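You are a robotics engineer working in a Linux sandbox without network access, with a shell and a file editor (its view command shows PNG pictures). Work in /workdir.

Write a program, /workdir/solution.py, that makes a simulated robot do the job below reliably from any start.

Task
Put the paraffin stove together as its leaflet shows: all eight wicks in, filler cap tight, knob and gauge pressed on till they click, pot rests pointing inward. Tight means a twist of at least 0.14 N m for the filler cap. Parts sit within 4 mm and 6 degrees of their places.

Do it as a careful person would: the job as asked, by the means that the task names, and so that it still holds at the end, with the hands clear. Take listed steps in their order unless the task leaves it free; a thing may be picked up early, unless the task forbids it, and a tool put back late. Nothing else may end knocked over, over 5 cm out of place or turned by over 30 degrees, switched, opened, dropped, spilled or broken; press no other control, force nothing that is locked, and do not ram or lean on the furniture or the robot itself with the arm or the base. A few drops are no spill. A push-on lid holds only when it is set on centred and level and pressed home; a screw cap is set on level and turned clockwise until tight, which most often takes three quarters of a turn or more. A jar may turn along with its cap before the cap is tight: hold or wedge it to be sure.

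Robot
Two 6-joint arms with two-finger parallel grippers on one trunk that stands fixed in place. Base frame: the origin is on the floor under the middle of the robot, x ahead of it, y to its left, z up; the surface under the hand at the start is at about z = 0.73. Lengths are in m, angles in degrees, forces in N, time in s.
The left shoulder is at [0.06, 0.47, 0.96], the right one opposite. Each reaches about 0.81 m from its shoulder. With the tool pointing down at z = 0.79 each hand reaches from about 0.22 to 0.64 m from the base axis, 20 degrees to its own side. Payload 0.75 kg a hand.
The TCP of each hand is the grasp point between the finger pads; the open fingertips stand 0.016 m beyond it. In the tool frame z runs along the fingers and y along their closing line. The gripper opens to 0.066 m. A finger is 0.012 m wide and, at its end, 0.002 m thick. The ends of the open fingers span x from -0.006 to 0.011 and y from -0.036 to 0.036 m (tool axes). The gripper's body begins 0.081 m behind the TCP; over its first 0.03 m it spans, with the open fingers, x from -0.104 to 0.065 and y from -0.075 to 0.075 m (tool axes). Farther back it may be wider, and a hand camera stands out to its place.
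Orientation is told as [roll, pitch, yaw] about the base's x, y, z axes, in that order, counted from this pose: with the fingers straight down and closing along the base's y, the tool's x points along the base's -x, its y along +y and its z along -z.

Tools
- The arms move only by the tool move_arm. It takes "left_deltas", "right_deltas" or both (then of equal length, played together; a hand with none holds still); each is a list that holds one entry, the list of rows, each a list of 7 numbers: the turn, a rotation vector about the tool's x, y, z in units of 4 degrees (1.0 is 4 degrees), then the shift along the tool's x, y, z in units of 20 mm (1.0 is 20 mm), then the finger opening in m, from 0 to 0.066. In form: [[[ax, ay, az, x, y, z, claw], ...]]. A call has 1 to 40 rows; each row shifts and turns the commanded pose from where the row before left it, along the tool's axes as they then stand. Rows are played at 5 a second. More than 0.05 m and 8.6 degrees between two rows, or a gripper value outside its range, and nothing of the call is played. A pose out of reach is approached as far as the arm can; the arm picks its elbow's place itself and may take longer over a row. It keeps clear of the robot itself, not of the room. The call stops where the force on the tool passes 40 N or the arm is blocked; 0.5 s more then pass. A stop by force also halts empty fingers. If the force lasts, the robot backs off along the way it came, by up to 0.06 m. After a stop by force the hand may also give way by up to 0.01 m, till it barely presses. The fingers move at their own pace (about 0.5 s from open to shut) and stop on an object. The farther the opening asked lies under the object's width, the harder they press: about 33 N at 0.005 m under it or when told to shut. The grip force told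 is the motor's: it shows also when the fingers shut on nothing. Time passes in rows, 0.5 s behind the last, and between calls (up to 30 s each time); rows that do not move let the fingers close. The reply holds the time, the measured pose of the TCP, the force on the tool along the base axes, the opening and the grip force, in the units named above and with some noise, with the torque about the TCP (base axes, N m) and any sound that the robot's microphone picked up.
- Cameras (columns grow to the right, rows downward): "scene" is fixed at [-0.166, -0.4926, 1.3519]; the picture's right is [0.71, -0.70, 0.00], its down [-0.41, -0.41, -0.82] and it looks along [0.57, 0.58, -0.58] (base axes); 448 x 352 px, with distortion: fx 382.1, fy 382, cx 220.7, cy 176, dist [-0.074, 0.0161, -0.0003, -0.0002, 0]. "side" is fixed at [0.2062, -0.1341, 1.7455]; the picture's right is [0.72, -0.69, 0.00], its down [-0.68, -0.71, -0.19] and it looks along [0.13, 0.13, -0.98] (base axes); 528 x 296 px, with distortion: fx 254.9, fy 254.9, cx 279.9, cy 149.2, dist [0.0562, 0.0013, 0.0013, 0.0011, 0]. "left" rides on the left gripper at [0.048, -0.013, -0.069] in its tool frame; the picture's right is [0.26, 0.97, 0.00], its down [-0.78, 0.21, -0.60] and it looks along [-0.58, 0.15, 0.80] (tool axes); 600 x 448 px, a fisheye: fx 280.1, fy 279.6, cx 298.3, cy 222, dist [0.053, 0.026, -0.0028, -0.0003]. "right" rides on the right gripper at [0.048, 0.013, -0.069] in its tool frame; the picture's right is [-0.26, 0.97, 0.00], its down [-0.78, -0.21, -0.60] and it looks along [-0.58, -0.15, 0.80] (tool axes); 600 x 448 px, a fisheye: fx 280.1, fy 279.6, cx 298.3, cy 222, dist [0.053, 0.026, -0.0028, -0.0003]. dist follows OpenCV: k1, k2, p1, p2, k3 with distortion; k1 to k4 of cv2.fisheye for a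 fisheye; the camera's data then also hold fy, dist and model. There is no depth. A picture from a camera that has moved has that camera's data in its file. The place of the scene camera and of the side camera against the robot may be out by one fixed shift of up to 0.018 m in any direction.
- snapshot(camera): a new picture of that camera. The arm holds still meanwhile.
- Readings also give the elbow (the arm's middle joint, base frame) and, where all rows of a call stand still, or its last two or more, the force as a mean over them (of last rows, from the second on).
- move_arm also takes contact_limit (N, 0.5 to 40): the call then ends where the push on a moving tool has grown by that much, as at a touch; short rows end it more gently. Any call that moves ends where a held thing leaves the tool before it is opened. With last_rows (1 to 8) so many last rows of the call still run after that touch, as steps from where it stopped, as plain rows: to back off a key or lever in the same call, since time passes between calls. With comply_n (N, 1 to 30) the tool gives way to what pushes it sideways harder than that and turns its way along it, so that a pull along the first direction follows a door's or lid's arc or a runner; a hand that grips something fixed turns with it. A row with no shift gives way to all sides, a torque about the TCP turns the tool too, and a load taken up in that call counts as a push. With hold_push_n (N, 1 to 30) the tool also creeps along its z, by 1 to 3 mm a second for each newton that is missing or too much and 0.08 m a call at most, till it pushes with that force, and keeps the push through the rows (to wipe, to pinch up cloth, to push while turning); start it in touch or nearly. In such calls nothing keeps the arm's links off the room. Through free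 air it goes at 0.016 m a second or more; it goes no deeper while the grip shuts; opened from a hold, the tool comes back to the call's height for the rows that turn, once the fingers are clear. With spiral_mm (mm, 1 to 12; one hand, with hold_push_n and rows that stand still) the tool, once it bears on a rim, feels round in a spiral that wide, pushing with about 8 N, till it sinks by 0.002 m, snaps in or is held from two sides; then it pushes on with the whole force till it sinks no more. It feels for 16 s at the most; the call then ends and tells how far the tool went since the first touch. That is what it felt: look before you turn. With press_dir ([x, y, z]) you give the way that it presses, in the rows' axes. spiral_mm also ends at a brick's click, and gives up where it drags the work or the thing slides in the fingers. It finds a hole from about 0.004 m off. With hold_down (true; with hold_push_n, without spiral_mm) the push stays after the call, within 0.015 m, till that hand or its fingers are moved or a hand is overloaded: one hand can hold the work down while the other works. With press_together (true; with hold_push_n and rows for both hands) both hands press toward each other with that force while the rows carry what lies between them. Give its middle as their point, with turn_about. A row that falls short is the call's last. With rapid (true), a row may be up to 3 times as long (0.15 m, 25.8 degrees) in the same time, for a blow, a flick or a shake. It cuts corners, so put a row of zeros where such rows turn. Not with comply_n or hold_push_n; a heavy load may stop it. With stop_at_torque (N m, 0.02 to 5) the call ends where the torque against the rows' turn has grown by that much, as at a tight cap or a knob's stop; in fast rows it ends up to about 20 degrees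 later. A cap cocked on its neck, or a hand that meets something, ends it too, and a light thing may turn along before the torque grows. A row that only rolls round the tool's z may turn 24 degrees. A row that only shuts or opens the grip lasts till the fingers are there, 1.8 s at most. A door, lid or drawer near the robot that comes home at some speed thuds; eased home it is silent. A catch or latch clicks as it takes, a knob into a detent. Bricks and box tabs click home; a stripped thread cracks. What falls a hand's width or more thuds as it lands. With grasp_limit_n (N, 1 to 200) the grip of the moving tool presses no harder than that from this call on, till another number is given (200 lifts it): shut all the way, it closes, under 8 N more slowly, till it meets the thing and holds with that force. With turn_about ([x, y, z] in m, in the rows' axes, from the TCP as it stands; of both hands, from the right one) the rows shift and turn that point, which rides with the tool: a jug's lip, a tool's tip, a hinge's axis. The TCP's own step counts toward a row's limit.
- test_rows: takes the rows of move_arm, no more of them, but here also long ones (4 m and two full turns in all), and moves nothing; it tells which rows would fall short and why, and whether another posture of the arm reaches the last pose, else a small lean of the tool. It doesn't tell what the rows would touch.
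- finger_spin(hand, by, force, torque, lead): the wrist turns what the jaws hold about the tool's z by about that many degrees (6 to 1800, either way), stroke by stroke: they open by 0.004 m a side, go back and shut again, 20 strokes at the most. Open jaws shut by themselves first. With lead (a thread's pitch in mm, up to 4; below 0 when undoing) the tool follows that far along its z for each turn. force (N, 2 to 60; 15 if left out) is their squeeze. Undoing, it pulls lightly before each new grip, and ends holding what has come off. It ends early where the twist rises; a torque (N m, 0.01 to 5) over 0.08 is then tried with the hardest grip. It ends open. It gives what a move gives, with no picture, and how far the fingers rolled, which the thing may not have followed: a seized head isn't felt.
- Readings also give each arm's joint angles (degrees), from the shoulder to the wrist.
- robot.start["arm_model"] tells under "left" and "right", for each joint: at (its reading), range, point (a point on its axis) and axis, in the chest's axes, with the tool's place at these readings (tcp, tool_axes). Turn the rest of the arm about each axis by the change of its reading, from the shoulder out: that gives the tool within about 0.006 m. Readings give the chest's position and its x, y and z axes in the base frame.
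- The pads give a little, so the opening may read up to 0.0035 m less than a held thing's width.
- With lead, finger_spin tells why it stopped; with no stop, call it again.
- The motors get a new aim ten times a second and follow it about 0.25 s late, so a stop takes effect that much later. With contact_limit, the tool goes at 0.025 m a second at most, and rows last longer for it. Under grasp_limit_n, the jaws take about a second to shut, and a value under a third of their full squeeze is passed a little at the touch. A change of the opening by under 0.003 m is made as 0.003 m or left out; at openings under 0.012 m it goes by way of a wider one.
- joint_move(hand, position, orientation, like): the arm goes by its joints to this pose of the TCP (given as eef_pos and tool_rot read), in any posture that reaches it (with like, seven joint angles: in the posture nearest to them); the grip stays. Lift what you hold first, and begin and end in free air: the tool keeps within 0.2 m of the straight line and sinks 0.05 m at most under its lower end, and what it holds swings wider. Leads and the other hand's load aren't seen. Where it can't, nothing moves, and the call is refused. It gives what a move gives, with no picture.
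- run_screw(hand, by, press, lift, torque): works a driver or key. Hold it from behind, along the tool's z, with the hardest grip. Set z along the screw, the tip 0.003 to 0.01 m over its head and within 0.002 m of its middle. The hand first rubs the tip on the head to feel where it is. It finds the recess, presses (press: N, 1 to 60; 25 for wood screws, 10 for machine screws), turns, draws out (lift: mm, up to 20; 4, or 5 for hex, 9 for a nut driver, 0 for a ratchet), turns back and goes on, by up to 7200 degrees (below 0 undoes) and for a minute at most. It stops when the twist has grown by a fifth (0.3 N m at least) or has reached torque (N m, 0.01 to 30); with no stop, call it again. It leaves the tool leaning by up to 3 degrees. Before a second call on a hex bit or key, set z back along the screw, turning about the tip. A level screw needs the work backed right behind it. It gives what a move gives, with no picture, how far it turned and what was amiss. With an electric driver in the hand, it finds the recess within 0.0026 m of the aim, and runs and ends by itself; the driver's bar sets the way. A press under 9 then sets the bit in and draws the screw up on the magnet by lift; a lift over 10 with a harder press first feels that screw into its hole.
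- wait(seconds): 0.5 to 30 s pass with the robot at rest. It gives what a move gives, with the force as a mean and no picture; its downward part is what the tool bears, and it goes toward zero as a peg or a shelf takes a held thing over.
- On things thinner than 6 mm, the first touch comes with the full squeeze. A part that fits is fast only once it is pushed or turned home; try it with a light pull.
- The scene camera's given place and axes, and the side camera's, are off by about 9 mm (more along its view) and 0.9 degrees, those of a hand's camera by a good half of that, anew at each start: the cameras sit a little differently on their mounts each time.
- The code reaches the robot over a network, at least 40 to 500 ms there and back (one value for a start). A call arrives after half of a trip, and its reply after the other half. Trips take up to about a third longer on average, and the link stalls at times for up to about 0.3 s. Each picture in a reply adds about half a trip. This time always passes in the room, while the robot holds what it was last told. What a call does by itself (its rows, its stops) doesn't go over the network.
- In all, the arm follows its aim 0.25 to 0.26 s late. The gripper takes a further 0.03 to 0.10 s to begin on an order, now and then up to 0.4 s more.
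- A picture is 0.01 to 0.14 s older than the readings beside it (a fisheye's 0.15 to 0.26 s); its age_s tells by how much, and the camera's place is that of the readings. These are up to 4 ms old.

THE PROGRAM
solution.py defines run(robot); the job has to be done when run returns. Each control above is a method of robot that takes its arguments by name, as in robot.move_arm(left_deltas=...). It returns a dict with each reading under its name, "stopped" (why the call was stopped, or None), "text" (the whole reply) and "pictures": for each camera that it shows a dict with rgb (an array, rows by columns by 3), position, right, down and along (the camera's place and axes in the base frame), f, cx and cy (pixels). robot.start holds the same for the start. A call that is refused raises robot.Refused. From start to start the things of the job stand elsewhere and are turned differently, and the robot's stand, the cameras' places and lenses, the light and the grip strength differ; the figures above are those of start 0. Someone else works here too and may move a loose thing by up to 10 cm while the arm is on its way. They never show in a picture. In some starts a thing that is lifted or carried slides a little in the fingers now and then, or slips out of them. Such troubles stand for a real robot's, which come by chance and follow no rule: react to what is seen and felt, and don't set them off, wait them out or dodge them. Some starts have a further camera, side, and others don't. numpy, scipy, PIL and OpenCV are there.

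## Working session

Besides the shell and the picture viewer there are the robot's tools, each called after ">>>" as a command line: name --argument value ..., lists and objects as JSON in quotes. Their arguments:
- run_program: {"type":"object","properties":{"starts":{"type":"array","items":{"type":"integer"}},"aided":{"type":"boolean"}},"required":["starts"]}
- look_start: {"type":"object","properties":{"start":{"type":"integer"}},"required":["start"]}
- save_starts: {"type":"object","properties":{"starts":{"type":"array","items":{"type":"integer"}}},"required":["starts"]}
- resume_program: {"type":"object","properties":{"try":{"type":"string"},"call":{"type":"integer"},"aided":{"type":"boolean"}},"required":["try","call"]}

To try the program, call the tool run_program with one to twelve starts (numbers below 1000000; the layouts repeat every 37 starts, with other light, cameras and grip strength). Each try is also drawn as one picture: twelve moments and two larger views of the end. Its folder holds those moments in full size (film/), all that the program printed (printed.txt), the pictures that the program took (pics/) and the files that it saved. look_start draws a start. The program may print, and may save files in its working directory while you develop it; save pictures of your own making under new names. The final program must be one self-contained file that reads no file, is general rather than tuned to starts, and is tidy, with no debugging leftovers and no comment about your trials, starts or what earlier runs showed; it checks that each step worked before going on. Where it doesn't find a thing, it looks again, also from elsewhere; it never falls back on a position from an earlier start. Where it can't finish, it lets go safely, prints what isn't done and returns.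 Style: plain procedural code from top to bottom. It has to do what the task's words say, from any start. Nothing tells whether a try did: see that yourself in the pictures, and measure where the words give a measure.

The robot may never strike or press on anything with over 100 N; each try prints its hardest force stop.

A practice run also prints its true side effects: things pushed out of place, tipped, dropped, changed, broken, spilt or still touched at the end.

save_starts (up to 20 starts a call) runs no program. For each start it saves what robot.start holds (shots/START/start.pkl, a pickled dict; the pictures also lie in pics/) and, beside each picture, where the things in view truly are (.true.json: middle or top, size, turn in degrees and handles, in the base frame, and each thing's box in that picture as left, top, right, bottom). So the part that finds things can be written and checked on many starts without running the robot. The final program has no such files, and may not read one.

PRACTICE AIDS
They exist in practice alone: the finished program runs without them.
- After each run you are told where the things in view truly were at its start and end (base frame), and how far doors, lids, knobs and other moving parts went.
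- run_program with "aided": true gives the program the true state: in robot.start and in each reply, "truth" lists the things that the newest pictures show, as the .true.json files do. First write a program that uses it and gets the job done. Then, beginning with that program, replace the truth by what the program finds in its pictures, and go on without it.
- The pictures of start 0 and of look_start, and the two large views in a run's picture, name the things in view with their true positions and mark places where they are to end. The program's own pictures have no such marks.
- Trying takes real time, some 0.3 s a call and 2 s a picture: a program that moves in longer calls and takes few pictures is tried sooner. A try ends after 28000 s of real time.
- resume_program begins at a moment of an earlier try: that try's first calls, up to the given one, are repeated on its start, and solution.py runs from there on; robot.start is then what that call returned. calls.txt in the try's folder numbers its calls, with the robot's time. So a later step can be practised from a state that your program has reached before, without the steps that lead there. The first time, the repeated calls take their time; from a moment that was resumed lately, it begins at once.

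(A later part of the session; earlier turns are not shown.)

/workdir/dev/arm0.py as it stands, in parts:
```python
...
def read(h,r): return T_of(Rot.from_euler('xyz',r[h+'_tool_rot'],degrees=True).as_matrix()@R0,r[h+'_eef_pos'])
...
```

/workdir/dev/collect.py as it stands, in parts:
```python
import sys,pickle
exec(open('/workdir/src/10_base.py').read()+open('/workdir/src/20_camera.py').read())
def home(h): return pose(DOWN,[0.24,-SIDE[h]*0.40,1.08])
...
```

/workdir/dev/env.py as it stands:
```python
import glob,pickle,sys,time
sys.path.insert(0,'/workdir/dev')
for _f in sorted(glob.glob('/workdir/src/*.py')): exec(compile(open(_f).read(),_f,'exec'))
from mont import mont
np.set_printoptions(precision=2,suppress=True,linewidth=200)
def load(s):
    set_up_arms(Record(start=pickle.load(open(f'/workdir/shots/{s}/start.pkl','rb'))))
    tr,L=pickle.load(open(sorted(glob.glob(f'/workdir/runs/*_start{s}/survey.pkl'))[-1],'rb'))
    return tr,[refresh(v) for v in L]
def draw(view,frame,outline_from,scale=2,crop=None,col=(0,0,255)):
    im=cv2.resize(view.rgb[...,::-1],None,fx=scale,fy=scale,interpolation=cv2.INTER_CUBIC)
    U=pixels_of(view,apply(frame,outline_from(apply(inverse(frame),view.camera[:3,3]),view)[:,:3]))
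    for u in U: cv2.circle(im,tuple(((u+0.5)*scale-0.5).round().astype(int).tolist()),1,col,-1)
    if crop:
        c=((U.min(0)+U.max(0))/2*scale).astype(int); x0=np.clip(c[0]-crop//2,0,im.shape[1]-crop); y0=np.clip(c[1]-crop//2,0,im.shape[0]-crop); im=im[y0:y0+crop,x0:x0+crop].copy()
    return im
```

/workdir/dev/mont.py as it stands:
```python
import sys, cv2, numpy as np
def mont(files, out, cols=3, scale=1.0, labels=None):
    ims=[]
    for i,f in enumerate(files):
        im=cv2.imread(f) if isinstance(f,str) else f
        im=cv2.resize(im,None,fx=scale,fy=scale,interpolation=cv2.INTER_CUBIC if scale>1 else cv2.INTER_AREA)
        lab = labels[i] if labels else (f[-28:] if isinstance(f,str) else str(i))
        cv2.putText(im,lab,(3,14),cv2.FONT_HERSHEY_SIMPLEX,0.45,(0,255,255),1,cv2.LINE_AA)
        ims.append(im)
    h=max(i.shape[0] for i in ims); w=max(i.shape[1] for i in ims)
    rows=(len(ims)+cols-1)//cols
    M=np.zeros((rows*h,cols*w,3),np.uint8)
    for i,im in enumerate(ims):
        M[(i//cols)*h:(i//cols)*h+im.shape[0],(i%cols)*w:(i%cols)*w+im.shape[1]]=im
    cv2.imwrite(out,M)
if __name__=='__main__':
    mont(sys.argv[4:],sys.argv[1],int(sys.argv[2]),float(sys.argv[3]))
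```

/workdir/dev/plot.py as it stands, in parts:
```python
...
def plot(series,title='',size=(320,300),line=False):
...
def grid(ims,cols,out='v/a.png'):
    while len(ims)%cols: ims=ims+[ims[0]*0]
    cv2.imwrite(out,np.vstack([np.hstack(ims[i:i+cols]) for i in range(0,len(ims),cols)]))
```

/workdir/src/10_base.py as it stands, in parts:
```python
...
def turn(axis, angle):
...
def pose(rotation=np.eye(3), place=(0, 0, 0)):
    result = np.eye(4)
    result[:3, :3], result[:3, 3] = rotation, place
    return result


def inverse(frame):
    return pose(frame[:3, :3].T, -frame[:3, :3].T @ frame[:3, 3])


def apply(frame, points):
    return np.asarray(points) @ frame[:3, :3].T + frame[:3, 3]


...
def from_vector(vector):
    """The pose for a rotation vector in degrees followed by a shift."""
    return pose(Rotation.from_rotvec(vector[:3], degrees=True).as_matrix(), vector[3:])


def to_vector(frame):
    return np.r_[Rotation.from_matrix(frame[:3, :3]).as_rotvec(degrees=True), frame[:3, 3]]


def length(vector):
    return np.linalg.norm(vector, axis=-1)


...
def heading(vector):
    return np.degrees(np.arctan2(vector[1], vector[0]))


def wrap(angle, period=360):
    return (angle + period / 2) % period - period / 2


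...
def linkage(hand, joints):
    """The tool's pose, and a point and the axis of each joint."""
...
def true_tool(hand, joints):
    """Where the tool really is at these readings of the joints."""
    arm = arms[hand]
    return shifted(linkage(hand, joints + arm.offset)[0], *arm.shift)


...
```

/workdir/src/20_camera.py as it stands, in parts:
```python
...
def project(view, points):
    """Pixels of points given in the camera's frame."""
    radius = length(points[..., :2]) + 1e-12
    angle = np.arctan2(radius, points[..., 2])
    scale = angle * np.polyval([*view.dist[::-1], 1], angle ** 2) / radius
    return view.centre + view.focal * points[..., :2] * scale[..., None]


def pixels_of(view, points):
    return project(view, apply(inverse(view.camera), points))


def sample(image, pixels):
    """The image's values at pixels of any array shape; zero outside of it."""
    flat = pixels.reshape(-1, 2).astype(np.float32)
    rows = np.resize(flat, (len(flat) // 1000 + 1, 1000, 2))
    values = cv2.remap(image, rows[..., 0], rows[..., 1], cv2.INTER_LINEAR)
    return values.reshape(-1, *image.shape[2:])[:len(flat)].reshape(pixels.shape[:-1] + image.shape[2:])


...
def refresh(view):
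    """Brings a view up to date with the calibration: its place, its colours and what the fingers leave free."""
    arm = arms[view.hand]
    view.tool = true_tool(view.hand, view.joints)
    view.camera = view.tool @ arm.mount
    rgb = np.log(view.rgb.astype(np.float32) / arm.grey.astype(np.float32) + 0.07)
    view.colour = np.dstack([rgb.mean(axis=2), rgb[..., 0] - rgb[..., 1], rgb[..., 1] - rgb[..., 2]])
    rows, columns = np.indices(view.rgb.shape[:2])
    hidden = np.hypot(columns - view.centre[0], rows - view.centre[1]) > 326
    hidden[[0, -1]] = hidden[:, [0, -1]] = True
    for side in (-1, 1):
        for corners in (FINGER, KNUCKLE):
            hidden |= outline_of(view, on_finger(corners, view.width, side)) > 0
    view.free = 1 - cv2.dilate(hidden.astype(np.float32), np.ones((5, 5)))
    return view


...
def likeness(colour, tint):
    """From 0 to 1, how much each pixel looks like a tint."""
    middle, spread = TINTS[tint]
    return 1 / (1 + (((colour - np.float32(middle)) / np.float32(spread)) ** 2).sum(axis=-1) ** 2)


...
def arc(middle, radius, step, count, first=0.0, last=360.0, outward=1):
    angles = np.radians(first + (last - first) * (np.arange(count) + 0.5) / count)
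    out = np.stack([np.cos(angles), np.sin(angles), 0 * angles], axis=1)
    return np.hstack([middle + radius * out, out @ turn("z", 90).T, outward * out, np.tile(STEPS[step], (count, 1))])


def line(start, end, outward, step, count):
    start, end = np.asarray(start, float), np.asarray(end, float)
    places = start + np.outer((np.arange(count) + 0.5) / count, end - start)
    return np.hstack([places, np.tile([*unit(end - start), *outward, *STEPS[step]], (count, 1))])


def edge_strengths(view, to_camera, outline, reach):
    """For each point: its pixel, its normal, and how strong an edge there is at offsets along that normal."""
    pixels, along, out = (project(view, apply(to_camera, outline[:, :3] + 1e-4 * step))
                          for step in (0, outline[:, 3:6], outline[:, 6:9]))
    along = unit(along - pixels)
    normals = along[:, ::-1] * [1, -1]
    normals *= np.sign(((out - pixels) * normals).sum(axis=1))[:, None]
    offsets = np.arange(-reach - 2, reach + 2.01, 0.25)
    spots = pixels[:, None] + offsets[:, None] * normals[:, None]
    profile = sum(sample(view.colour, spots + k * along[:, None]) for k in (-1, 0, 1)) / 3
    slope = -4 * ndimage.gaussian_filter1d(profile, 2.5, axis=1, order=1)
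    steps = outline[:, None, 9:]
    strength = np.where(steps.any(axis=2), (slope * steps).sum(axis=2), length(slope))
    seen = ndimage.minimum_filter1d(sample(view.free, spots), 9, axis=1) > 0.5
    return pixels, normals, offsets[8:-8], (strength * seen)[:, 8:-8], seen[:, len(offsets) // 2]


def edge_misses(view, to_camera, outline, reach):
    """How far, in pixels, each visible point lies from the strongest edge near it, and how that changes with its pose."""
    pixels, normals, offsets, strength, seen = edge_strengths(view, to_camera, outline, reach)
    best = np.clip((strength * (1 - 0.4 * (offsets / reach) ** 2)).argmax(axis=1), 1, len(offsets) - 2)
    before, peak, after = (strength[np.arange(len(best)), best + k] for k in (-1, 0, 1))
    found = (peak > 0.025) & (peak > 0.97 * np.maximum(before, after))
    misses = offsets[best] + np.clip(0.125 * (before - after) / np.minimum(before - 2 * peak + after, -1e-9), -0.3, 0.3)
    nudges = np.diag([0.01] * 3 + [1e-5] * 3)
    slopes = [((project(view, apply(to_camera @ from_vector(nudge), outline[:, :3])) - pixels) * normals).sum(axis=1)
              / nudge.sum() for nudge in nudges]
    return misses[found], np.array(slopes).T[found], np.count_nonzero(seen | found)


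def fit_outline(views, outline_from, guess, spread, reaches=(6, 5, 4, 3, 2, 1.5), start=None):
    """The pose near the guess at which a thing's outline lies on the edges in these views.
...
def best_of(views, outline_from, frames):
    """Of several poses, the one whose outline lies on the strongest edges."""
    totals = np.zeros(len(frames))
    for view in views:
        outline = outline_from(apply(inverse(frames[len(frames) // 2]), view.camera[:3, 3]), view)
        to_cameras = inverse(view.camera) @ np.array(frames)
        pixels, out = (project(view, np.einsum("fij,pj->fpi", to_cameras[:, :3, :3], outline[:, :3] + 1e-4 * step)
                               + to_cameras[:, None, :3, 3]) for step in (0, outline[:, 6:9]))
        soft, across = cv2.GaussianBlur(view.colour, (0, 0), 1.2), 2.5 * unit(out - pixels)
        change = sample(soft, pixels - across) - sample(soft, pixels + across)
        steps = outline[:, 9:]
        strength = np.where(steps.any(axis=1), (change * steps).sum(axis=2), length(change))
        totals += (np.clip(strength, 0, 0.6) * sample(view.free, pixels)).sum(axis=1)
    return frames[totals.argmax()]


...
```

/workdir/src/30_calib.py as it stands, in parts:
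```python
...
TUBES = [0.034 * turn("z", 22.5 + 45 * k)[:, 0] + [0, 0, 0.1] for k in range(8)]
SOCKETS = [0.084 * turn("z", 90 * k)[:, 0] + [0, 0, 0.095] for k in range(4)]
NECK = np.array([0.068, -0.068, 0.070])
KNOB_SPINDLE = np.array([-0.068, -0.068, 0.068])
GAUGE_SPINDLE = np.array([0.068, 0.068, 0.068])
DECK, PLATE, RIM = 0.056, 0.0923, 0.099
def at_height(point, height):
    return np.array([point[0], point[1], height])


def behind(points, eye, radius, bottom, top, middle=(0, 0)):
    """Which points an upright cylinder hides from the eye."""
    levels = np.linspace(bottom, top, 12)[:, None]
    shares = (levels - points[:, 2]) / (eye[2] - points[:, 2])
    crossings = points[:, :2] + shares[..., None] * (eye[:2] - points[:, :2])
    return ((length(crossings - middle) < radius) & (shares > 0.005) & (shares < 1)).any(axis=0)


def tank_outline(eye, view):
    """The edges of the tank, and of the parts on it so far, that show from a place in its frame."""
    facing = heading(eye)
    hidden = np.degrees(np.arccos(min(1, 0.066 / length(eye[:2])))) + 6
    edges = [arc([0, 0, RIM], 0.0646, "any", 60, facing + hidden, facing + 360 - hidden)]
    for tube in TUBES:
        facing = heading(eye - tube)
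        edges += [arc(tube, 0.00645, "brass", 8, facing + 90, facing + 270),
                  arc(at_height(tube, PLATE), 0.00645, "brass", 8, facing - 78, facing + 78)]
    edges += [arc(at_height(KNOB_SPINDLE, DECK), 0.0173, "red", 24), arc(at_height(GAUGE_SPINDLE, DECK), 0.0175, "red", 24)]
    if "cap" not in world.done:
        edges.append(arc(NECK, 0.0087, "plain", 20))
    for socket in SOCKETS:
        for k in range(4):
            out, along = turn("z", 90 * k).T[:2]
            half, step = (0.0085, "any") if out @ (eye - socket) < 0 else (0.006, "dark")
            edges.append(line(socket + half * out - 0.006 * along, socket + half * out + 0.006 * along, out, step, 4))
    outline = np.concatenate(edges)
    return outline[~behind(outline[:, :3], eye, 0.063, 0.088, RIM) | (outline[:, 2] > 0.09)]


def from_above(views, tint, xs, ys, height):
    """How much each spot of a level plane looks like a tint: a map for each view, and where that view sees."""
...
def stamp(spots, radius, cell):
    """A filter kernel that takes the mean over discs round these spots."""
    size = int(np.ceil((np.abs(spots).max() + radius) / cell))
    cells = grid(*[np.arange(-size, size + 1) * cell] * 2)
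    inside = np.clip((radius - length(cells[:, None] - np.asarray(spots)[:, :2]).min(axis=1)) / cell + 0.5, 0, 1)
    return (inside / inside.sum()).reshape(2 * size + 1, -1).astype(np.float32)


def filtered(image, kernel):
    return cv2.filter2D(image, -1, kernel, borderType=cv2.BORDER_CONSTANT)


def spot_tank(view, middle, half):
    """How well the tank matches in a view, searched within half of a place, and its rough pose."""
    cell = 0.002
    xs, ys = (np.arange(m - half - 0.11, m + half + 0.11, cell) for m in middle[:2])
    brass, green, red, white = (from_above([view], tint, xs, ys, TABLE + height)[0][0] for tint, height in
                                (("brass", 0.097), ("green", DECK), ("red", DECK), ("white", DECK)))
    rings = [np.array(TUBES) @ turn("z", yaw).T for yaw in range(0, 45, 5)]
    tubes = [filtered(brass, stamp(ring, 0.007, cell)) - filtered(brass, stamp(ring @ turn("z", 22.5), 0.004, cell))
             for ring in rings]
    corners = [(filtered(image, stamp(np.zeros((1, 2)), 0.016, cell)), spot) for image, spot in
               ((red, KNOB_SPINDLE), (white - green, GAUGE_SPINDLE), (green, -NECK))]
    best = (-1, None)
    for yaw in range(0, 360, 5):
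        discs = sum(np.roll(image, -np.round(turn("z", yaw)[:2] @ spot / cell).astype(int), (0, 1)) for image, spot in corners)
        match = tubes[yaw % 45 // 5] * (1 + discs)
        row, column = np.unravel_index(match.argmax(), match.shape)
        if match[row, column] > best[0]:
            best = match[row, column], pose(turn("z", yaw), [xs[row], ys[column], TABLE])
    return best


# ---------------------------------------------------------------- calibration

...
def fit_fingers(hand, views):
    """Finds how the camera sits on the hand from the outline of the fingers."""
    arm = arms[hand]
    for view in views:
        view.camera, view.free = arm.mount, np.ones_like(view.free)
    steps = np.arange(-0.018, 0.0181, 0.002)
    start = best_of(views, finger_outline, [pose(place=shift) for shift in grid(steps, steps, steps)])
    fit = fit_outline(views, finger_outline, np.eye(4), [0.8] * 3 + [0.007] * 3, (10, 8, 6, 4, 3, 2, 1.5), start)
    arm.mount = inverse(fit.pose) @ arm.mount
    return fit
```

```bash
cd /workdir && python - <<'EOF'
s=open('src/30_calib.py').read()
a=s.index('def spot_tank'); b=s.index('# ---------------------------------------------------------------- calibration')
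new='''def axes_round(middle, half, cell):
    return [np.arange(m - half, m + half, cell) for m in middle[:2]]


def peak(match, xs, ys):
    row, column = np.unravel_index(match.argmax(), match.shape)
    return match[row, column], np.array([xs[row], ys[column], TABLE])


def spot_tubes(view, middle, half):
    """How well the ring of brass tubes shows in a view within half of a place, and its rough pose."""
    cell = 0.002
    xs, ys = axes_round(middle, half + 0.045, cell)
    brass = from_above([view], "brass", xs, ys, TABLE + 0.097)[0][0]
    found = []
    for yaw in range(0, 45, 5):
        ring = np.array(TUBES) @ turn("z", yaw).T
        match = filtered(brass, stamp(ring, 0.007, cell)) - filtered(brass, stamp(ring @ turn("z", 22.5), 0.004, cell))
        score, place = peak(match, xs, ys)
        found.append((score, pose(turn("z", yaw), place)))
    return max(found, key=lambda each: each[0])


def redness(view, tank):
    disc = arc(at_height(KNOB_SPINDLE, DECK), 0.012, "red", 24)[:, :3]
    return sample(likeness(view.colour, "red"), pixels_of(view, apply(tank, disc))).mean()


def sight_tank(views, middle, half):
    """Notes in each view that shows the bare tank how it stands against the camera; returns these views."""
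    spotted = [(view, frame) for view in views for score, frame in [spot_tubes(view, middle, half)] if score > 0.25]
    if not spotted:
        return []

    def turned(frame, yaw):
        return frame @ pose(turn("z", 45 * round((yaw - heading(frame[:, 0])) / 45)))

    yaw = max(range(0, 360, 15), key=lambda yaw: sum(redness(view, turned(frame, yaw)) for view, frame in spotted))
    return [view for view, frame in spotted if measure_tank(view, turned(frame, yaw), [5, 5, 5, 0.01, 0.01, 0.015])]


def measure_tank(view, guess, spread):
    fit = fit_outline([view], tank_outline, guess, spread)
    view.sight = Record(pose=inverse(view.camera) @ fit.pose, told=fit.told)
    view.fit = fit
    return fit.share > 0.6 and fit.count > 100


'''
s=s[:a]+new+s[b:]
a=s.index('    arm.mount = inverse(fit.pose)')
s=s[:a]+'''    arm.mount = inverse(fit.pose) @ arm.mount
    arm.fingers = Record(pose=inverse(arm.mount), told=fit.told)
    return fit


def whitened(sight, predicted, floor):
    """The miss between a measured pose and a predicted one, in units of what the measurement can tell."""
    doubt = 4 * np.linalg.inv(sight.told) + np.diag(np.square(floor))
    return np.linalg.solve(np.linalg.cholesky(doubt), to_vector(inverse(sight.pose) @ predicted))


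def adjust_arms(views):
    """Finds each arm's joint offsets, its place and its camera's mount from sights of the tank. Returns their misses."""
    mounts = {hand: inverse(arm.fingers.pose) for hand, arm in arms.items()}
    spread = [1, 0.5, 0.5, 2.5, 3, 4, 0.006, 0.006, 0.006]

    def misses(values):
        world.tank = pose(turn("z", values[0]), [*values[1:3], TABLE])
        rest = []
        for (hand, arm), part in zip(arms.items(), values[3:].reshape(2, 15)):
            arm.offset, arm.shift, arm.mount = part[:6], part[6:9], from_vector(part[9:]) @ mounts[hand]
            rest += [part[:9] / spread, whitened(arm.fingers, inverse(arm.mount), [0.15] * 3 + [0.0002] * 3)]
        sights = [whitened(view.sight, inverse(true_tool(view.hand, view.joints) @ arms[view.hand].mount) @ world.tank,
                           [0.08] * 3 + [0.00015] * 3) for view in views]
        return np.concatenate(sights + rest)

    first = views[-1].camera @ views[-1].sight.pose
    values = np.r_[heading(first[:, 0]), first[:2, 3], np.zeros(30)]
    scale = np.r_[1, 0.005, 0.005, np.tile(np.r_[spread, [0.3] * 3, [0.001] * 3], 2)]
    for loss in ("soft_l1", "cauchy"):
        values = least_squares(misses, values, x_scale=scale, loss=loss, f_scale=2, max_nfev=25).x
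    return length(misses(values)[:6 * len(views)].reshape(-1, 6))


def plate_grey(views):
    """The colour of the tank's grey plate to a camera."""
    ring = apply(world.tank, arc([0, 0, PLATE], 0.049, "any", 60)[:, :3])
    return np.median([colour for view in views for pixels in [pixels_of(view, ring)]
                      for colour in sample(view.rgb, pixels)[sample(view.free, pixels) > 0.5]], axis=0)
'''
open('src/30_calib.py','w').write(s)
EOF
cat > dev/t1.py <<'EOF'
exec(open('/workdir/dev/env.py').read())
for s in map(int,sys.argv[1:]):
    tr,L=load(s)
    T=[t for t in tr if t['name']=='stove tank'][0]
    S=[]; t0=time.time()
    for h in HANDS:
        V=[v for v in L if v.hand==h]
        fv=[v for v in V if v.tag=='fing']
        wall=np.median(fv[0].rgb[fv[0].free>0],axis=0)
        arms[h].grey=wall*0.7
        for v in fv: refresh(v)
        f=fit_fingers(h,fv)
        for v in V: refresh(v)
        g=sight_tank(V[2:],[0.52,0.05],0.22); S+=g
        print(s,h[0],' '.join('%.2f/%d'%(v.fit.share,v.fit.count) if hasattr(v,'fit') else '-' for v in V[2:]))
    t1=time.time()
    m=adjust_arms(S); print('  miss',m.round(1),'t %.1f %.1f'%(t1-t0,time.time()-t1))
    for h in HANDS: 
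        w=arms[h].grey; arms[h].grey=plate_grey([v for v in S if v.hand==h]); print('   grey',arms[h].grey,arms[h].grey/w*0.7)
    for v in L: refresh(v)
    S=[v for v in L if v.tag!='fing' and measure_tank(v,world.tank,[1,1,1,.003,.003,.003])]
    m=adjust_arms(S); print('  miss',m.round(1))
    print('  tank',(world.tank[:2,3]-T['centre'][:2])*1000,wrap(heading(world.tank[:,0])-T['yaw']).round(2),*[(arms[h].offset,arms[h].shift*1000) for h in HANDS])
EOF
python dev/t1.py 0 1 2 3
```

```text
0 l - 0.47/116 - 0.55/123 - 0.50/117 0.73/212 0.56/148 0.68/186 0.65/170 0.75/207
0 r - 0.49/145 - 0.49/147 0.46/139 0.71/192 0.67/199 0.64/179 0.68/187 0.65/178 0.70/212
  miss [1.9 1.3 2.2 2.  2.  2.1 2.4 0.5 2.2 1.5] t 7.0 0.8
   grey [129. 128. 140.] [0.64 0.64 0.62]
   grey [122. 123. 140.] [0.69 0.69 0.7 ]
  miss [3.4 1.6 2.2 4.2 1.4 1.7 2.  1.9 2.4 0.5 1.9 1.6]
  tank [ 5.36 -0.84] 0.13 (array([-1.24, -0.26, -0.1 ,  3.44,  0.  , -0.35]), array([ 1.76,  2.12, -1.39])) (array([-0.11, -0.2 , -0.12,  0.16, -1.48,  2.18]), array([-1.76, -2.12, -2.31]))
1 l 0.50/112 - - - 0.44/132 0.52/153 - 0.25/69 0.71/193 0.42/124 0.73/214
1 r - - - 0.46/115 - 0.41/113 0.69/185 0.42/134 0.68/180 0.50/134 0.78/228
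  miss [1.4 1.2 1.3 0.9 1. ] t 6.3 0.6
   grey [145.5 138.  134.5] [0.6  0.58 0.54]
   grey [158.  155.  169.5] [0.75 0.76 0.76]
  miss [1.  2.3 0.8 1.7 1.  1.1 1.5]
  tank [10.19 -2.27] -0.92 (array([ 1.09,  0.13, -0.22, -2.96, -3.1 , -2.4 ]), array([-2.56, -1.09, -0.44])) (array([-0.28, -0.11, -0.05, -0.77, -0.79,  1.17]), array([ 2.56,  1.09, -2.24]))
2 l - - - 0.46/137 0.69/213 0.74/211 0.73/201 0.77/218 0.75/200 0.77/210 0.82/238
2 r - 0.41/58 - 0.46/118 - 0.70/188 0.62/194 0.51/141 0.70/215 0.69/179 0.75/218
  miss [4.4 2.1 2.1 7.7 1.5 0.8 1.1 1.9 1.7 2.6 2.8 1.7] t 6.7 1.5
   grey [116. 114. 126.] [0.61 0.59 0.56]
   grey [125. 121. 135.] [0.6 0.6 0.6]
  miss [4.4 2.2 2.  7.5 1.6 0.7 1.1 2.6 1.9 1.  4.5 1.6]
  tank [1.53 2.56] -0.39 (array([-0.04,  0.07,  0.08, -1.84,  1.63,  1.35]), array([ 2.13, -2.74,  0.83])) (array([ 1.27, -0.47,  0.38, -4.  , -1.37, -5.72]), array([-2.13,  2.74, -6.32]))
3 l - 0.46/134 - 0.40/114 0.63/181 0.70/165 - 0.65/191 0.64/171 0.64/176 0.62/181
3 r - 0.50/119 - 0.38/101 0.74/209 - - 0.63/175 0.78/226 0.50/135 -
  miss [3.9 2.7 2.5 1.5 1.5 3.1 2.3 1.7 0.8] t 6.6 1.0
   grey [122. 120. 134.] [0.57 0.57 0.56]
   grey [140. 132. 130.] [0.59 0.57 0.52]
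  miss [3.4 2.5 1.7 2.3 1.7 1.9 2.8 2.1 1.2 0.9 1.2 0.8]
  tank [8.42 6.56] 0.5 (array([-0.11, -0.19, -0.19, -1.64, -0.28,  1.23]), array([ 0.08,  1.17, -2.73])) (array([-0.07, -0.62, -0.18,  1.88, -3.24,  3.22]), array([-0.08, -1.17, -4.89]))
```

```bash
cd /workdir && cat > dev/cal.py <<'EOF'
exec(open('/workdir/dev/env.py').read())
def calib(s,verbose=False):
    tr,L=load(s); S=[]
    for h in HANDS:
        V=[v for v in L if v.hand==h]; fv=[v for v in V if v.tag=='fing']
        arms[h].grey=np.median(fv[0].rgb[fv[0].free>0],axis=0)*0.6
        for v in fv: refresh(v)
        fit_fingers(h,fv)
        for v in V: refresh(v)
        S+=sight_tank(V[2:],[0.52,0.05],0.22)
    m=adjust_arms(S)
    for h in HANDS: arms[h].grey=plate_grey([v for v in S if v.hand==h])
    for v in L: refresh(v)
    S=[v for v in L if v.tag!='fing' and measure_tank(v,world.tank,[1,1,1,.003,.003,.003])]
    m=adjust_arms(S)
    for v in L: refresh(v)
    return tr,L,S,m
EOF
cat > dev/t1.py <<'EOF'
exec(open('/workdir/dev/cal.py').read())
tr,L,S,m=calib(0)
V=[v for v in L if v.tag=='tank'][:4]+[v for v in L if v.tag=='tank'][6:8]
mont([draw(v,v.fit.pose,tank_outline,2,crop=560) for v in V],'v/a.png',3,1,['%.2f'%v.fit.share for v in V])
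EOF
python dev/t1.py
```

```text
(no output)
```

View /workdir/v/a.png

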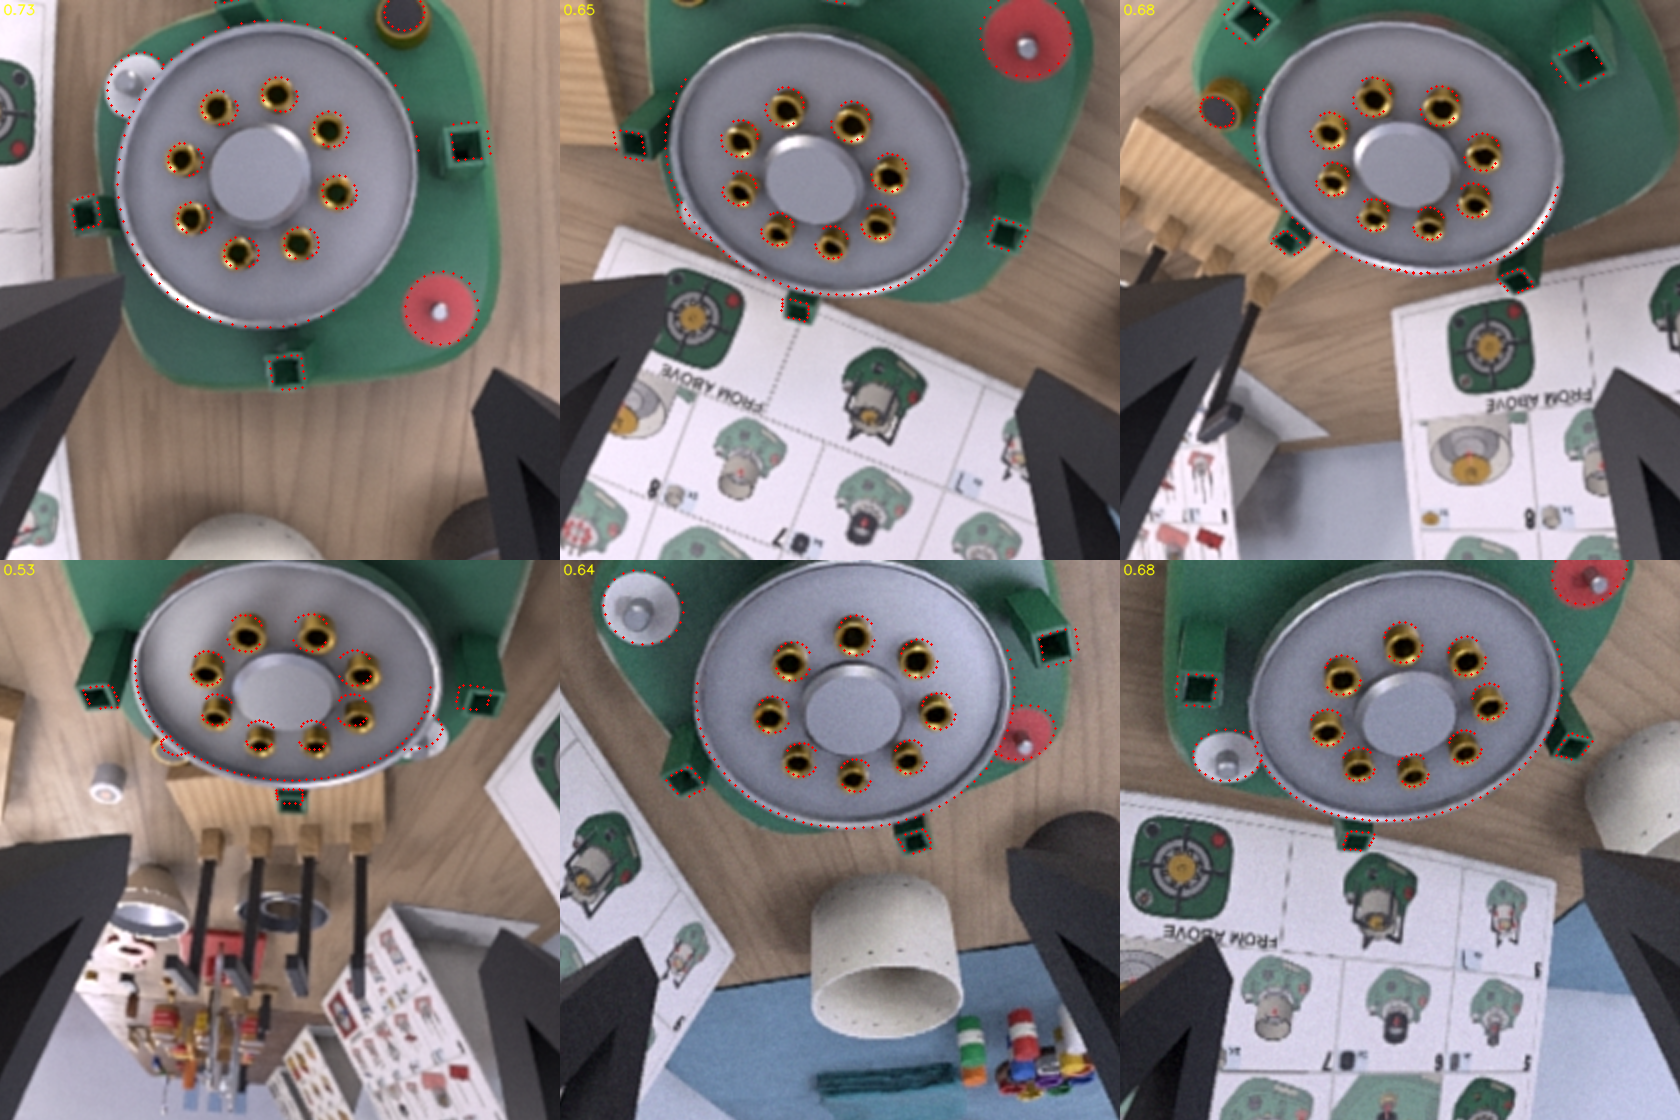

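```bash
cd /workdir && cat > dev/prof.py <<'EOF'
import plot as PL
def profiles(items,groups,reach=0.004,out='v/a.png',cols=4):
    """items: (view,frame); groups: name->f(eye,view)->outline. mean colour profile along outward direction in mm"""
    ims=[]
    for name,f in groups.items():
        P=[]
        for v,fr in items:
            tc=inverse(v.camera)@fr; o=f(inverse(tc)[:3,3],v)
            if len(o)==0: continue
            d=np.linspace(-reach,reach,81)
            U=project(v,apply(tc,o[:,None,:3]+d[:,None]*o[:,None,6:9]))
            ok=sample(v.free,U).min(1)>0.5
            P.append(sample(v.colour,U)[ok])
        P=np.concatenate(P); M=np.median(P,0); D=np.median(np.gradient(P,axis=1),0)*10
        ims.append(PL.plot([(d*1000,M[:,k]) for k in range(3)]+[(d*1000,D[:,k]) for k in range(3)],name+' %d'%len(P),(380,300),True))
    PL.grid(ims,cols,out)
EOF
cat > dev/t1.py <<'EOF'
exec(open('/workdir/dev/cal.py').read()); exec(open('/workdir/dev/prof.py').read())
I=[]
for s in (0,2,3,4,5,7):
    tr,L,S,m=calib(s); print(s,m.round(1))
    I+=[(v,world.tank.copy()) for v in L if v.tag=='tank']
pickle.dump(I,open('/tmp/I.pkl','wb'))
EOF
python dev/t1.py; cat > dev/t2.py <<'EOF'
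exec(open('/workdir/dev/cal.py').read()); exec(open('/workdir/dev/prof.py').read())
I=pickle.load(open('/tmp/I.pkl','rb'))
def tubes(r,z,a,b): return lambda e,v: np.concatenate([arc(at_height(t,z),r,'any',6,heading(e-t)+a,heading(e-t)+b) for t in TUBES])
def vis(o,e): return o[~behind(o[:,:3],e,0.066,0.088,RIM)]
def ring(c,r,a,b): return lambda e,v: arc(np.array(c),r,'any',20,heading(e-c)+a,heading(e-c)+b)
def disc(c,r): return lambda e,v: vis(arc(np.array(c),r,'any',20),e)
def sock(near,half):
    def f(e,v):
        E=[]
        for socket in SOCKETS:
            for k in range(4):
                out, along = turn("z", 90 * k).T[:2]
                if (out@(e-socket)>0)==near: E.append(line(socket + half * out - 0.004 * along, socket + half * out + 0.004 * along, out, 'any', 3))
        return np.concatenate(E)
    return f
G={'rim far':ring([0,0,RIM],0.0646,130,230),'rim side':ring([0,0,RIM],0.0646,70,110),'rim near':ring([0,0,RIM],0.0646,-50,50),
 'tube far':tubes(0.00645,0.1,140,220),'tube side':tubes(0.00645,0.1,80,100),'tube near top':tubes(0.00645,0.1,-40,40),'tube base':tubes(0.00645,PLATE,-40,40),
 'red':disc(at_height(KNOB_SPINDLE,DECK),0.0173),'white':disc(at_height(GAUGE_SPINDLE,DECK),0.0175),'neck':disc(NECK,0.0087),'sock far':sock(False,0.007),'sock near':sock(True,0.007),
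 'boss far':ring([0,0,0.1],0.0195,130,230),'boss near':ring([0,0,0.1],0.0195,-50,50),'boss base':ring([0,0,PLATE],0.0225,-50,50)}
profiles(I,G,0.005)
EOF
python dev/t2.py
```

```text
0 [3.5 1.6 2.1 4.1 1.3 1.7 1.9 1.9 2.3 0.6 1.9 1.5]
2 [4.3 2.2 2.1 7.6 1.6 0.7 1.1 2.6 2.  1.  4.6 1.5]
3 [3.  2.7 1.5 2.2 1.5 2.  2.7 2.  1.9 3.1 3.5 2.  2.2]
4 [2.9 2.2 1.6 2.5 1.2 2.4 1.7 2.1]
5 [2.2 1.3 1.7 1.6 1.1 2.5 1.  1.1 2.5 2.6 2.5]
7 [1.  2.6 1.  1.4 1.4 0.5 3.1 1.3 1.1 1.  0.8]
```

View /workdir/v/a.png

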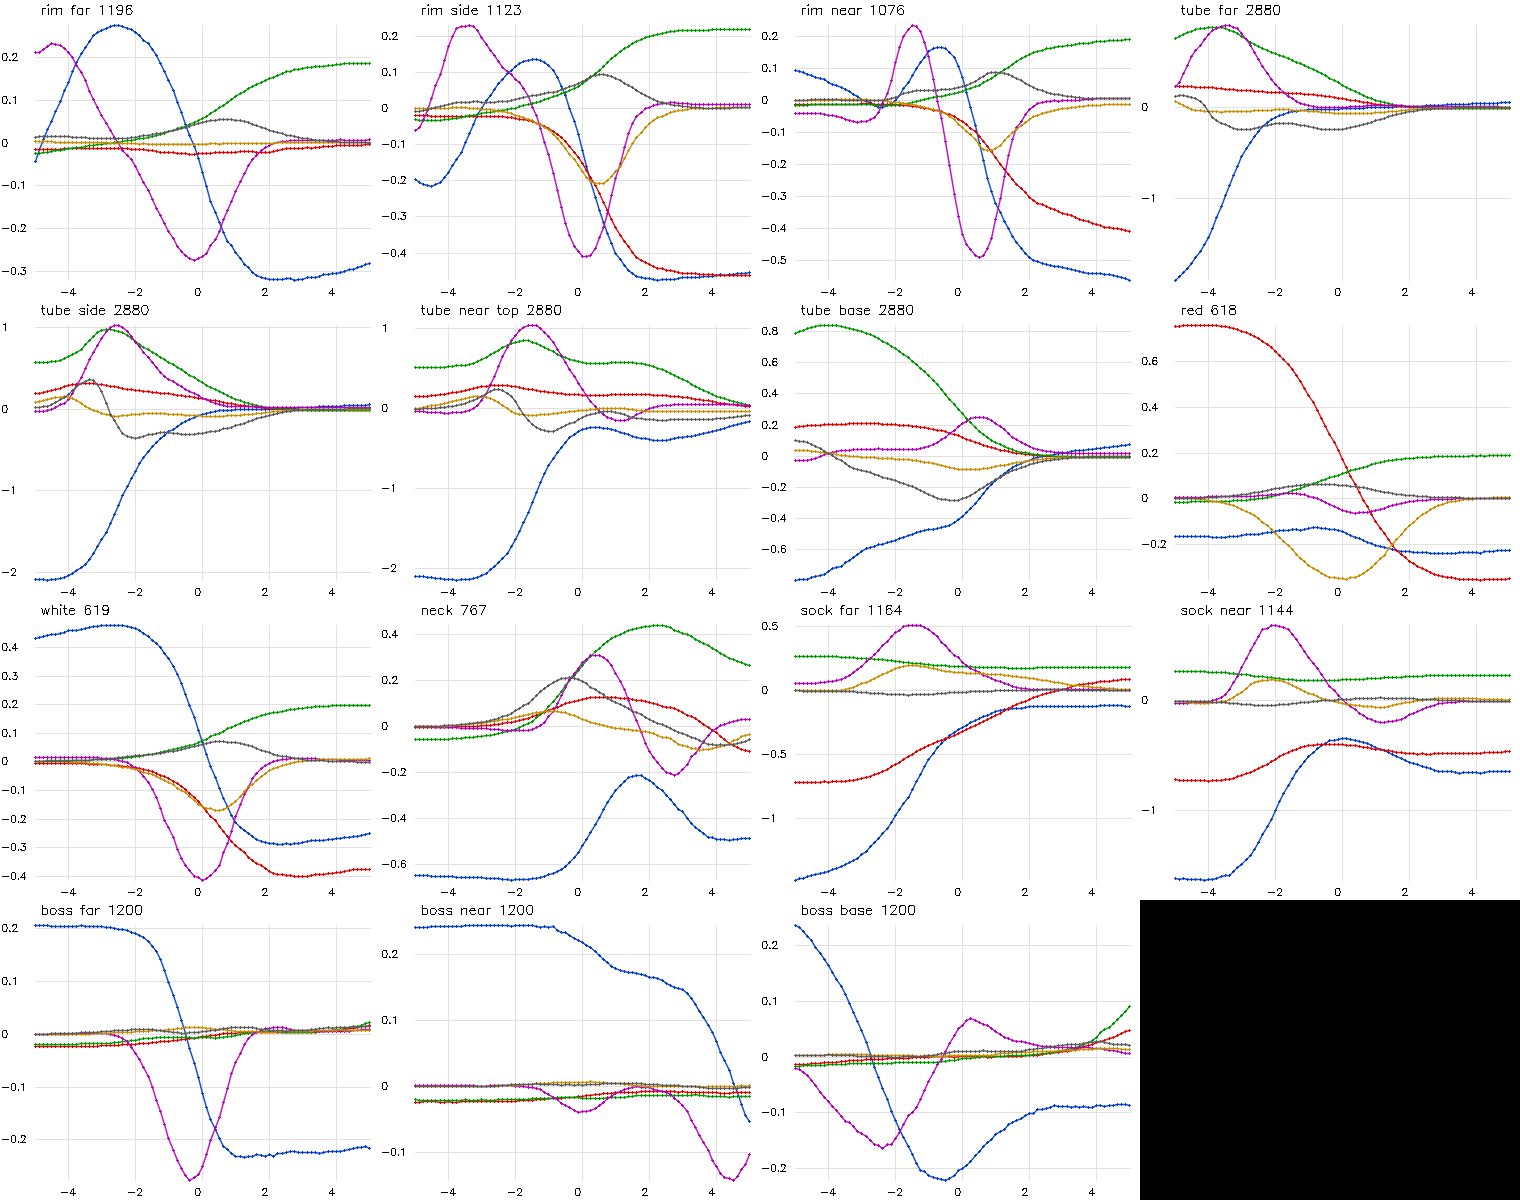

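```bash
cd /workdir && python - <<'EOF'
s=open('src/20_camera.py').read()
s=s.replace('''    rgb = np.log(view.rgb.astype(np.float32) / arm.grey.astype(np.float32) + 0.07)
    view.colour = np.dstack([rgb.mean(axis=2), rgb[..., 0] - rgb[..., 1], rgb[..., 1] - rgb[..., 2]])
''','''    rgb = view.rgb.astype(np.float32) / arm.grey.astype(np.float32)
    channels = np.float32([[1 / 3, 1, 0], [1 / 3, -1, 1], [1 / 3, 0, -1]])
    view.shades, view.colour = rgb @ channels, np.log(rgb + 0.07) @ channels
''')
s=s.replace('sample(view.colour, spots + k','sample(view.shades, spots + k').replace('cv2.GaussianBlur(view.colour','cv2.GaussianBlur(view.shades').replace('peak > 0.025','peak > 0.018')
open('src/20_camera.py','w').write(s)
s=open('src/30_calib.py').read()
a=s.index('    facing = heading(eye)\n'); b=s.index('    outline = np.concatenate(edges)\n    return outline[~behind')
s=s[:a]+'''    facing = heading(eye)
    hidden = np.degrees(np.arccos(min(1, 0.066 / length(eye[:2])))) + 6
    edges = [arc([0, 0, RIM], 0.0645, "any", 60, facing + hidden, facing + 360 - hidden),
             arc([0, 0, 0.1], 0.019, "light", 12, facing + 110, facing + 250),
             arc(at_height(KNOB_SPINDLE, DECK), 0.0173, "red", 24), arc(at_height(GAUGE_SPINDLE, DECK), 0.0173, "light", 24)]
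    edges += [arc(at_height(tube, 0.098), 0.0044, "dark", 12) for tube in TUBES]
    if "cap" not in world.done:
        edges.append(arc(NECK, 0.009, "dark", 20))
    for socket in SOCKETS:
        for k in range(4):
            out, along = turn("z", 90 * k).T[:2]
            edges.append(line(socket + 0.0056 * out - 0.004 * along, socket + 0.0056 * out + 0.004 * along, out, "dark", 4))
'''+s[b:]
open('src/30_calib.py','w').write(s)
s=open('dev/prof.py').read().replace('v.colour','v.shades'); open('dev/prof.py','w').write(s)
s=open('dev/t2.py').read()
a=s.index("G={")
s=s[:a]+'''G={'rim far':ring([0,0,RIM],0.0645,130,230),'rim side':ring([0,0,RIM],0.0645,70,110),'rim near':ring([0,0,RIM],0.0645,-50,50),
 'tube far':tubes(0.0044,0.098,140,220),'tube side':tubes(0.0044,0.098,80,100),'tube near top':tubes(0.0044,0.098,-40,40),'tube base':tubes(0.00645,PLATE,-40,40),
 'red':disc(at_height(KNOB_SPINDLE,DECK),0.0173),'white':disc(at_height(GAUGE_SPINDLE,DECK),0.0173),'neck':disc(NECK,0.009),'sock far':sock(False,0.0056),'sock near':sock(True,0.0056),
 'boss far':ring([0,0,0.1],0.019,130,230),'neck far':ring(NECK,0.009,130,230),'neck near':ring(NECK,0.009,-50,50)}
profiles(I,G,0.004)
'''
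open('dev/t2.py','w').write(s)
EOF
python dev/t1.py; python dev/t2.py
```

```text
0 [1.3 0.9 2.5 1.7 1.2 1.3 2.7 0.9 1.1 1.3 1.1 0.6 1.5 1.5 1.4 1.1 1.1]
2 [ 4.9  0.9  3.1  6.2  1.8  1.5 11.   1.4  1.3  2.1  4.7  1.2  2.4  1.7  0.9  2.9  2.4  2.3]
3 [ 1.4  1.   1.2  0.8  1.5  2.2  1.9  1.8  1.7  5.8  1.1  1.   1.3  1.4 11.6  2.3  1.6  2.1]
4 [2.  1.  1.1 0.7 1.5 2.5 0.7 3.6 1.3 2.  3.3 2.1 1.1 3.  2.4 1.3 1.2 1.2]
5 [1.5 2.  1.3 1.  1.3 1.4 2.  1.7 1.3 1.1 1.2 1.7 1.7 2.  1.7 1.9 5.3 2.5 2.7]
7 [1.1 2.1 1.4 1.5 1.7 0.7 1.8 1.3 1.4 1.7 1.9 1.6 1.9 1.  4.4 2.7 5.1 2.8]
```

View /workdir/v/a.png

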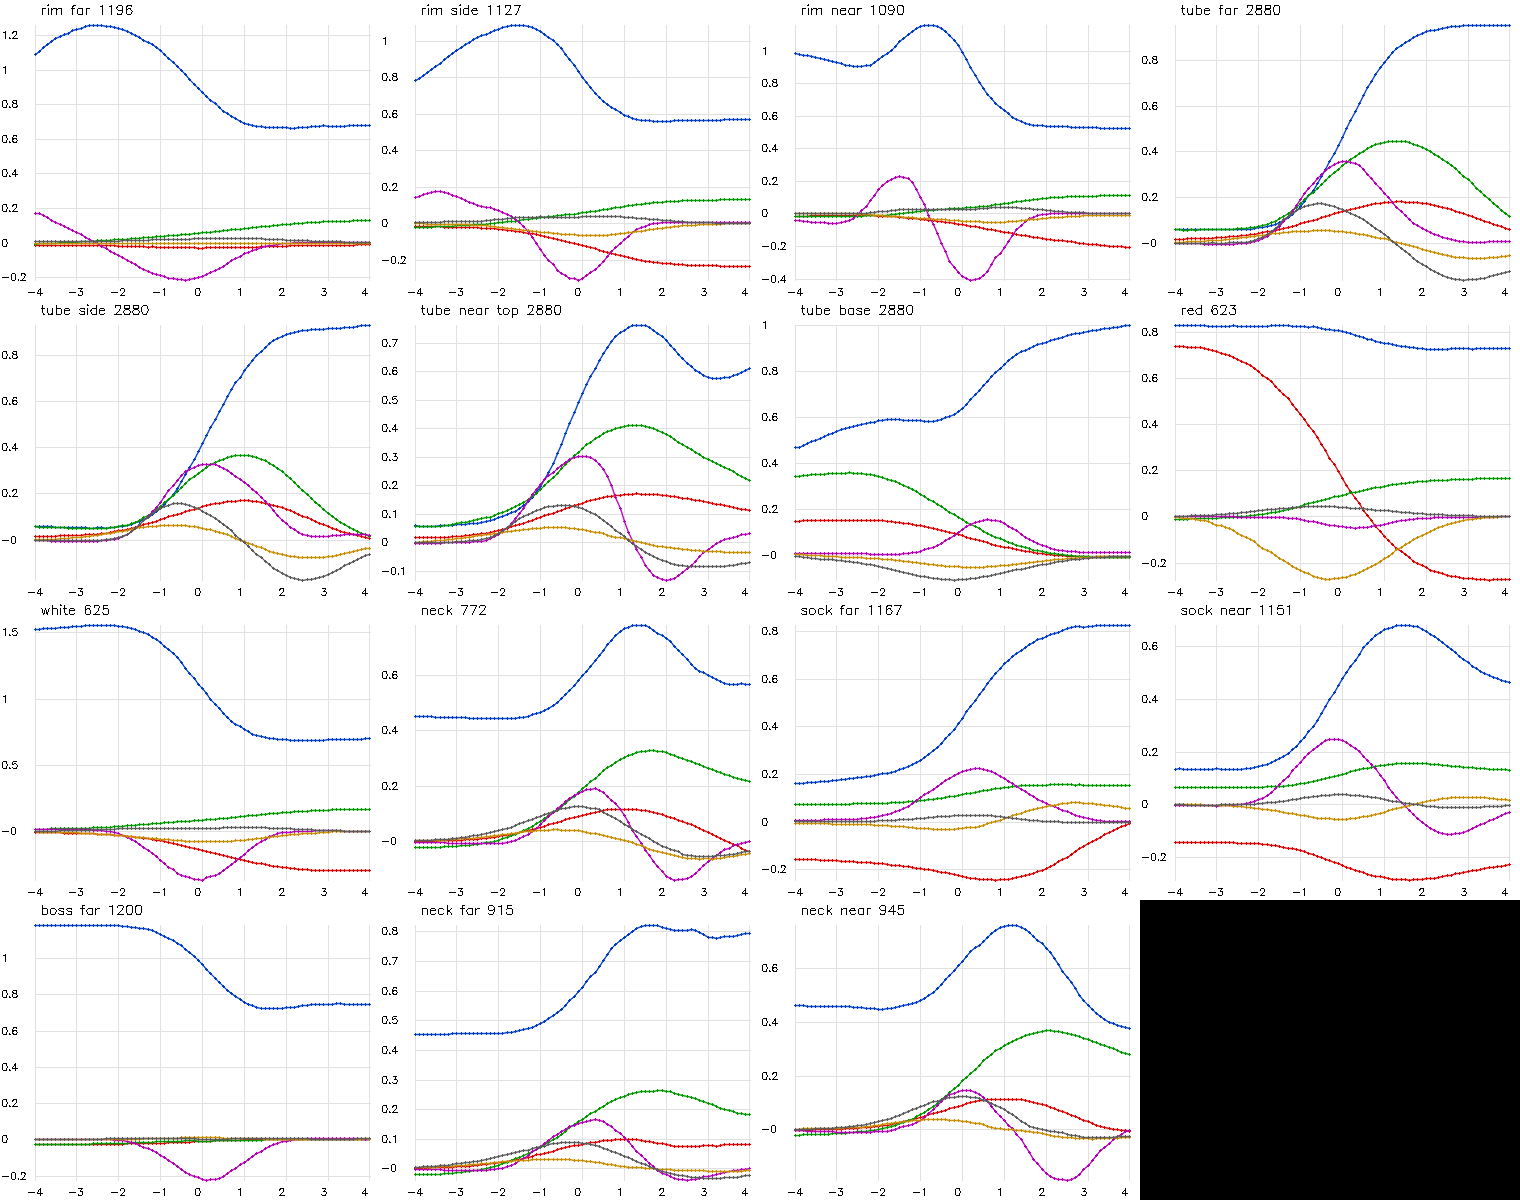

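```bash
cd /workdir && cat > dev/t1.py <<'EOF'
exec(open('/workdir/dev/cal.py').read())
ims=[];lab=[]
for s in (2,3,5,7):
    tr,L,S,m=calib(s)
    for v,mm in zip(S,m):
        if mm>4:
            e=to_vector(inverse(world.tank)@v.camera@v.sight.pose)
            T=linkage(v.hand,v.joints)[0]; cp=apply(T,[0.048,0.013*SIDE[v.hand],-0.069])
            print(s,v.hand,v.tag,[i for i,x in enumerate(L) if x is v],'miss %.1f'%mm,'share %.2f/%d'%(v.fit.share,v.fit.count),e[:3],e[3:]*1000,'moved',(cp-v.pic['position'])*1000,v.joints)
            ims.append(draw(v,world.tank,tank_outline,2,crop=400)); lab.append('%d %.1f'%(s,mm))
mont(ims,'v/a.png',4,1,lab)
EOF
python dev/t1.py
```

```text
2 left survey [2] miss 4.9 share 0.91/119 [-0.04 -0.15  0.09] [1.14 0.43 2.22] moved [-0.66 -0.84  0.56] [22.52  6.08 93.98 -9.9  57.62 26.49]
2 left survey [6] miss 6.2 share 0.92/264 [0.11 0.01 0.06] [ 0.48  1.09 -0.8 ] moved [-1.04  0.04  0.08] [55.25 37.19 42.32 -9.72 93.33 54.35]
2 left tank [9] miss 11.0 share 0.80/210 [-0.24 -0.18 -0.07] [-0.65 -2.35  0.6 ] moved [-0.09 -0.19  0.28] [ 55.37  53.75  25.6  -30.99  91.93  62.48]
2 right survey [18] miss 4.7 share 0.65/155 [ 0.35 -0.28  0.58] [0.34 1.72 2.23] moved [ 0.23  0.13 -0.48] [63.03 25.57 61.13 -0.67 93.3  63.19]
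3 right survey [16] miss 5.8 share 0.82/170 [-0.06  0.17 -0.08] [-0.17 -0.2   1.44] moved [-0.27 -0.05 -0.41] [27.4   1.98 95.96 -4.48 73.28 28.73]
3 right tank [22] miss 11.6 share 0.94/244 [-0.18  0.12  0.09] [ 1.59 -0.45  1.44] moved [-0.11 -0.66 -0.17] [ 36.49  50.79  26.55  18.38  84.06 -58.77]
5 right tank [23] miss 5.3 share 0.90/253 [0.05 0.   0.11] [-0.09  0.25 -1.13] moved [-0.24 -0.18 -0.37] [45.3  42.91 44.9   1.01 62.2  -1.34]
7 right tank [22] miss 4.4 share 0.89/216 [ 0.44 -0.05 -0.14] [0.28 1.35 0.24] moved [-0.62 -0.58  0.02] [ 34.74  48.47  31.49  18.58  81.88 -59.85]
7 right tank [24] miss 5.1 share 0.77/185 [-0.4   0.33 -0.16] [-0.64 -0.    0.65] moved [0.7  0.09 0.73] [ 63.36  56.46  24.51 -37.1   90.33  65.14]
```

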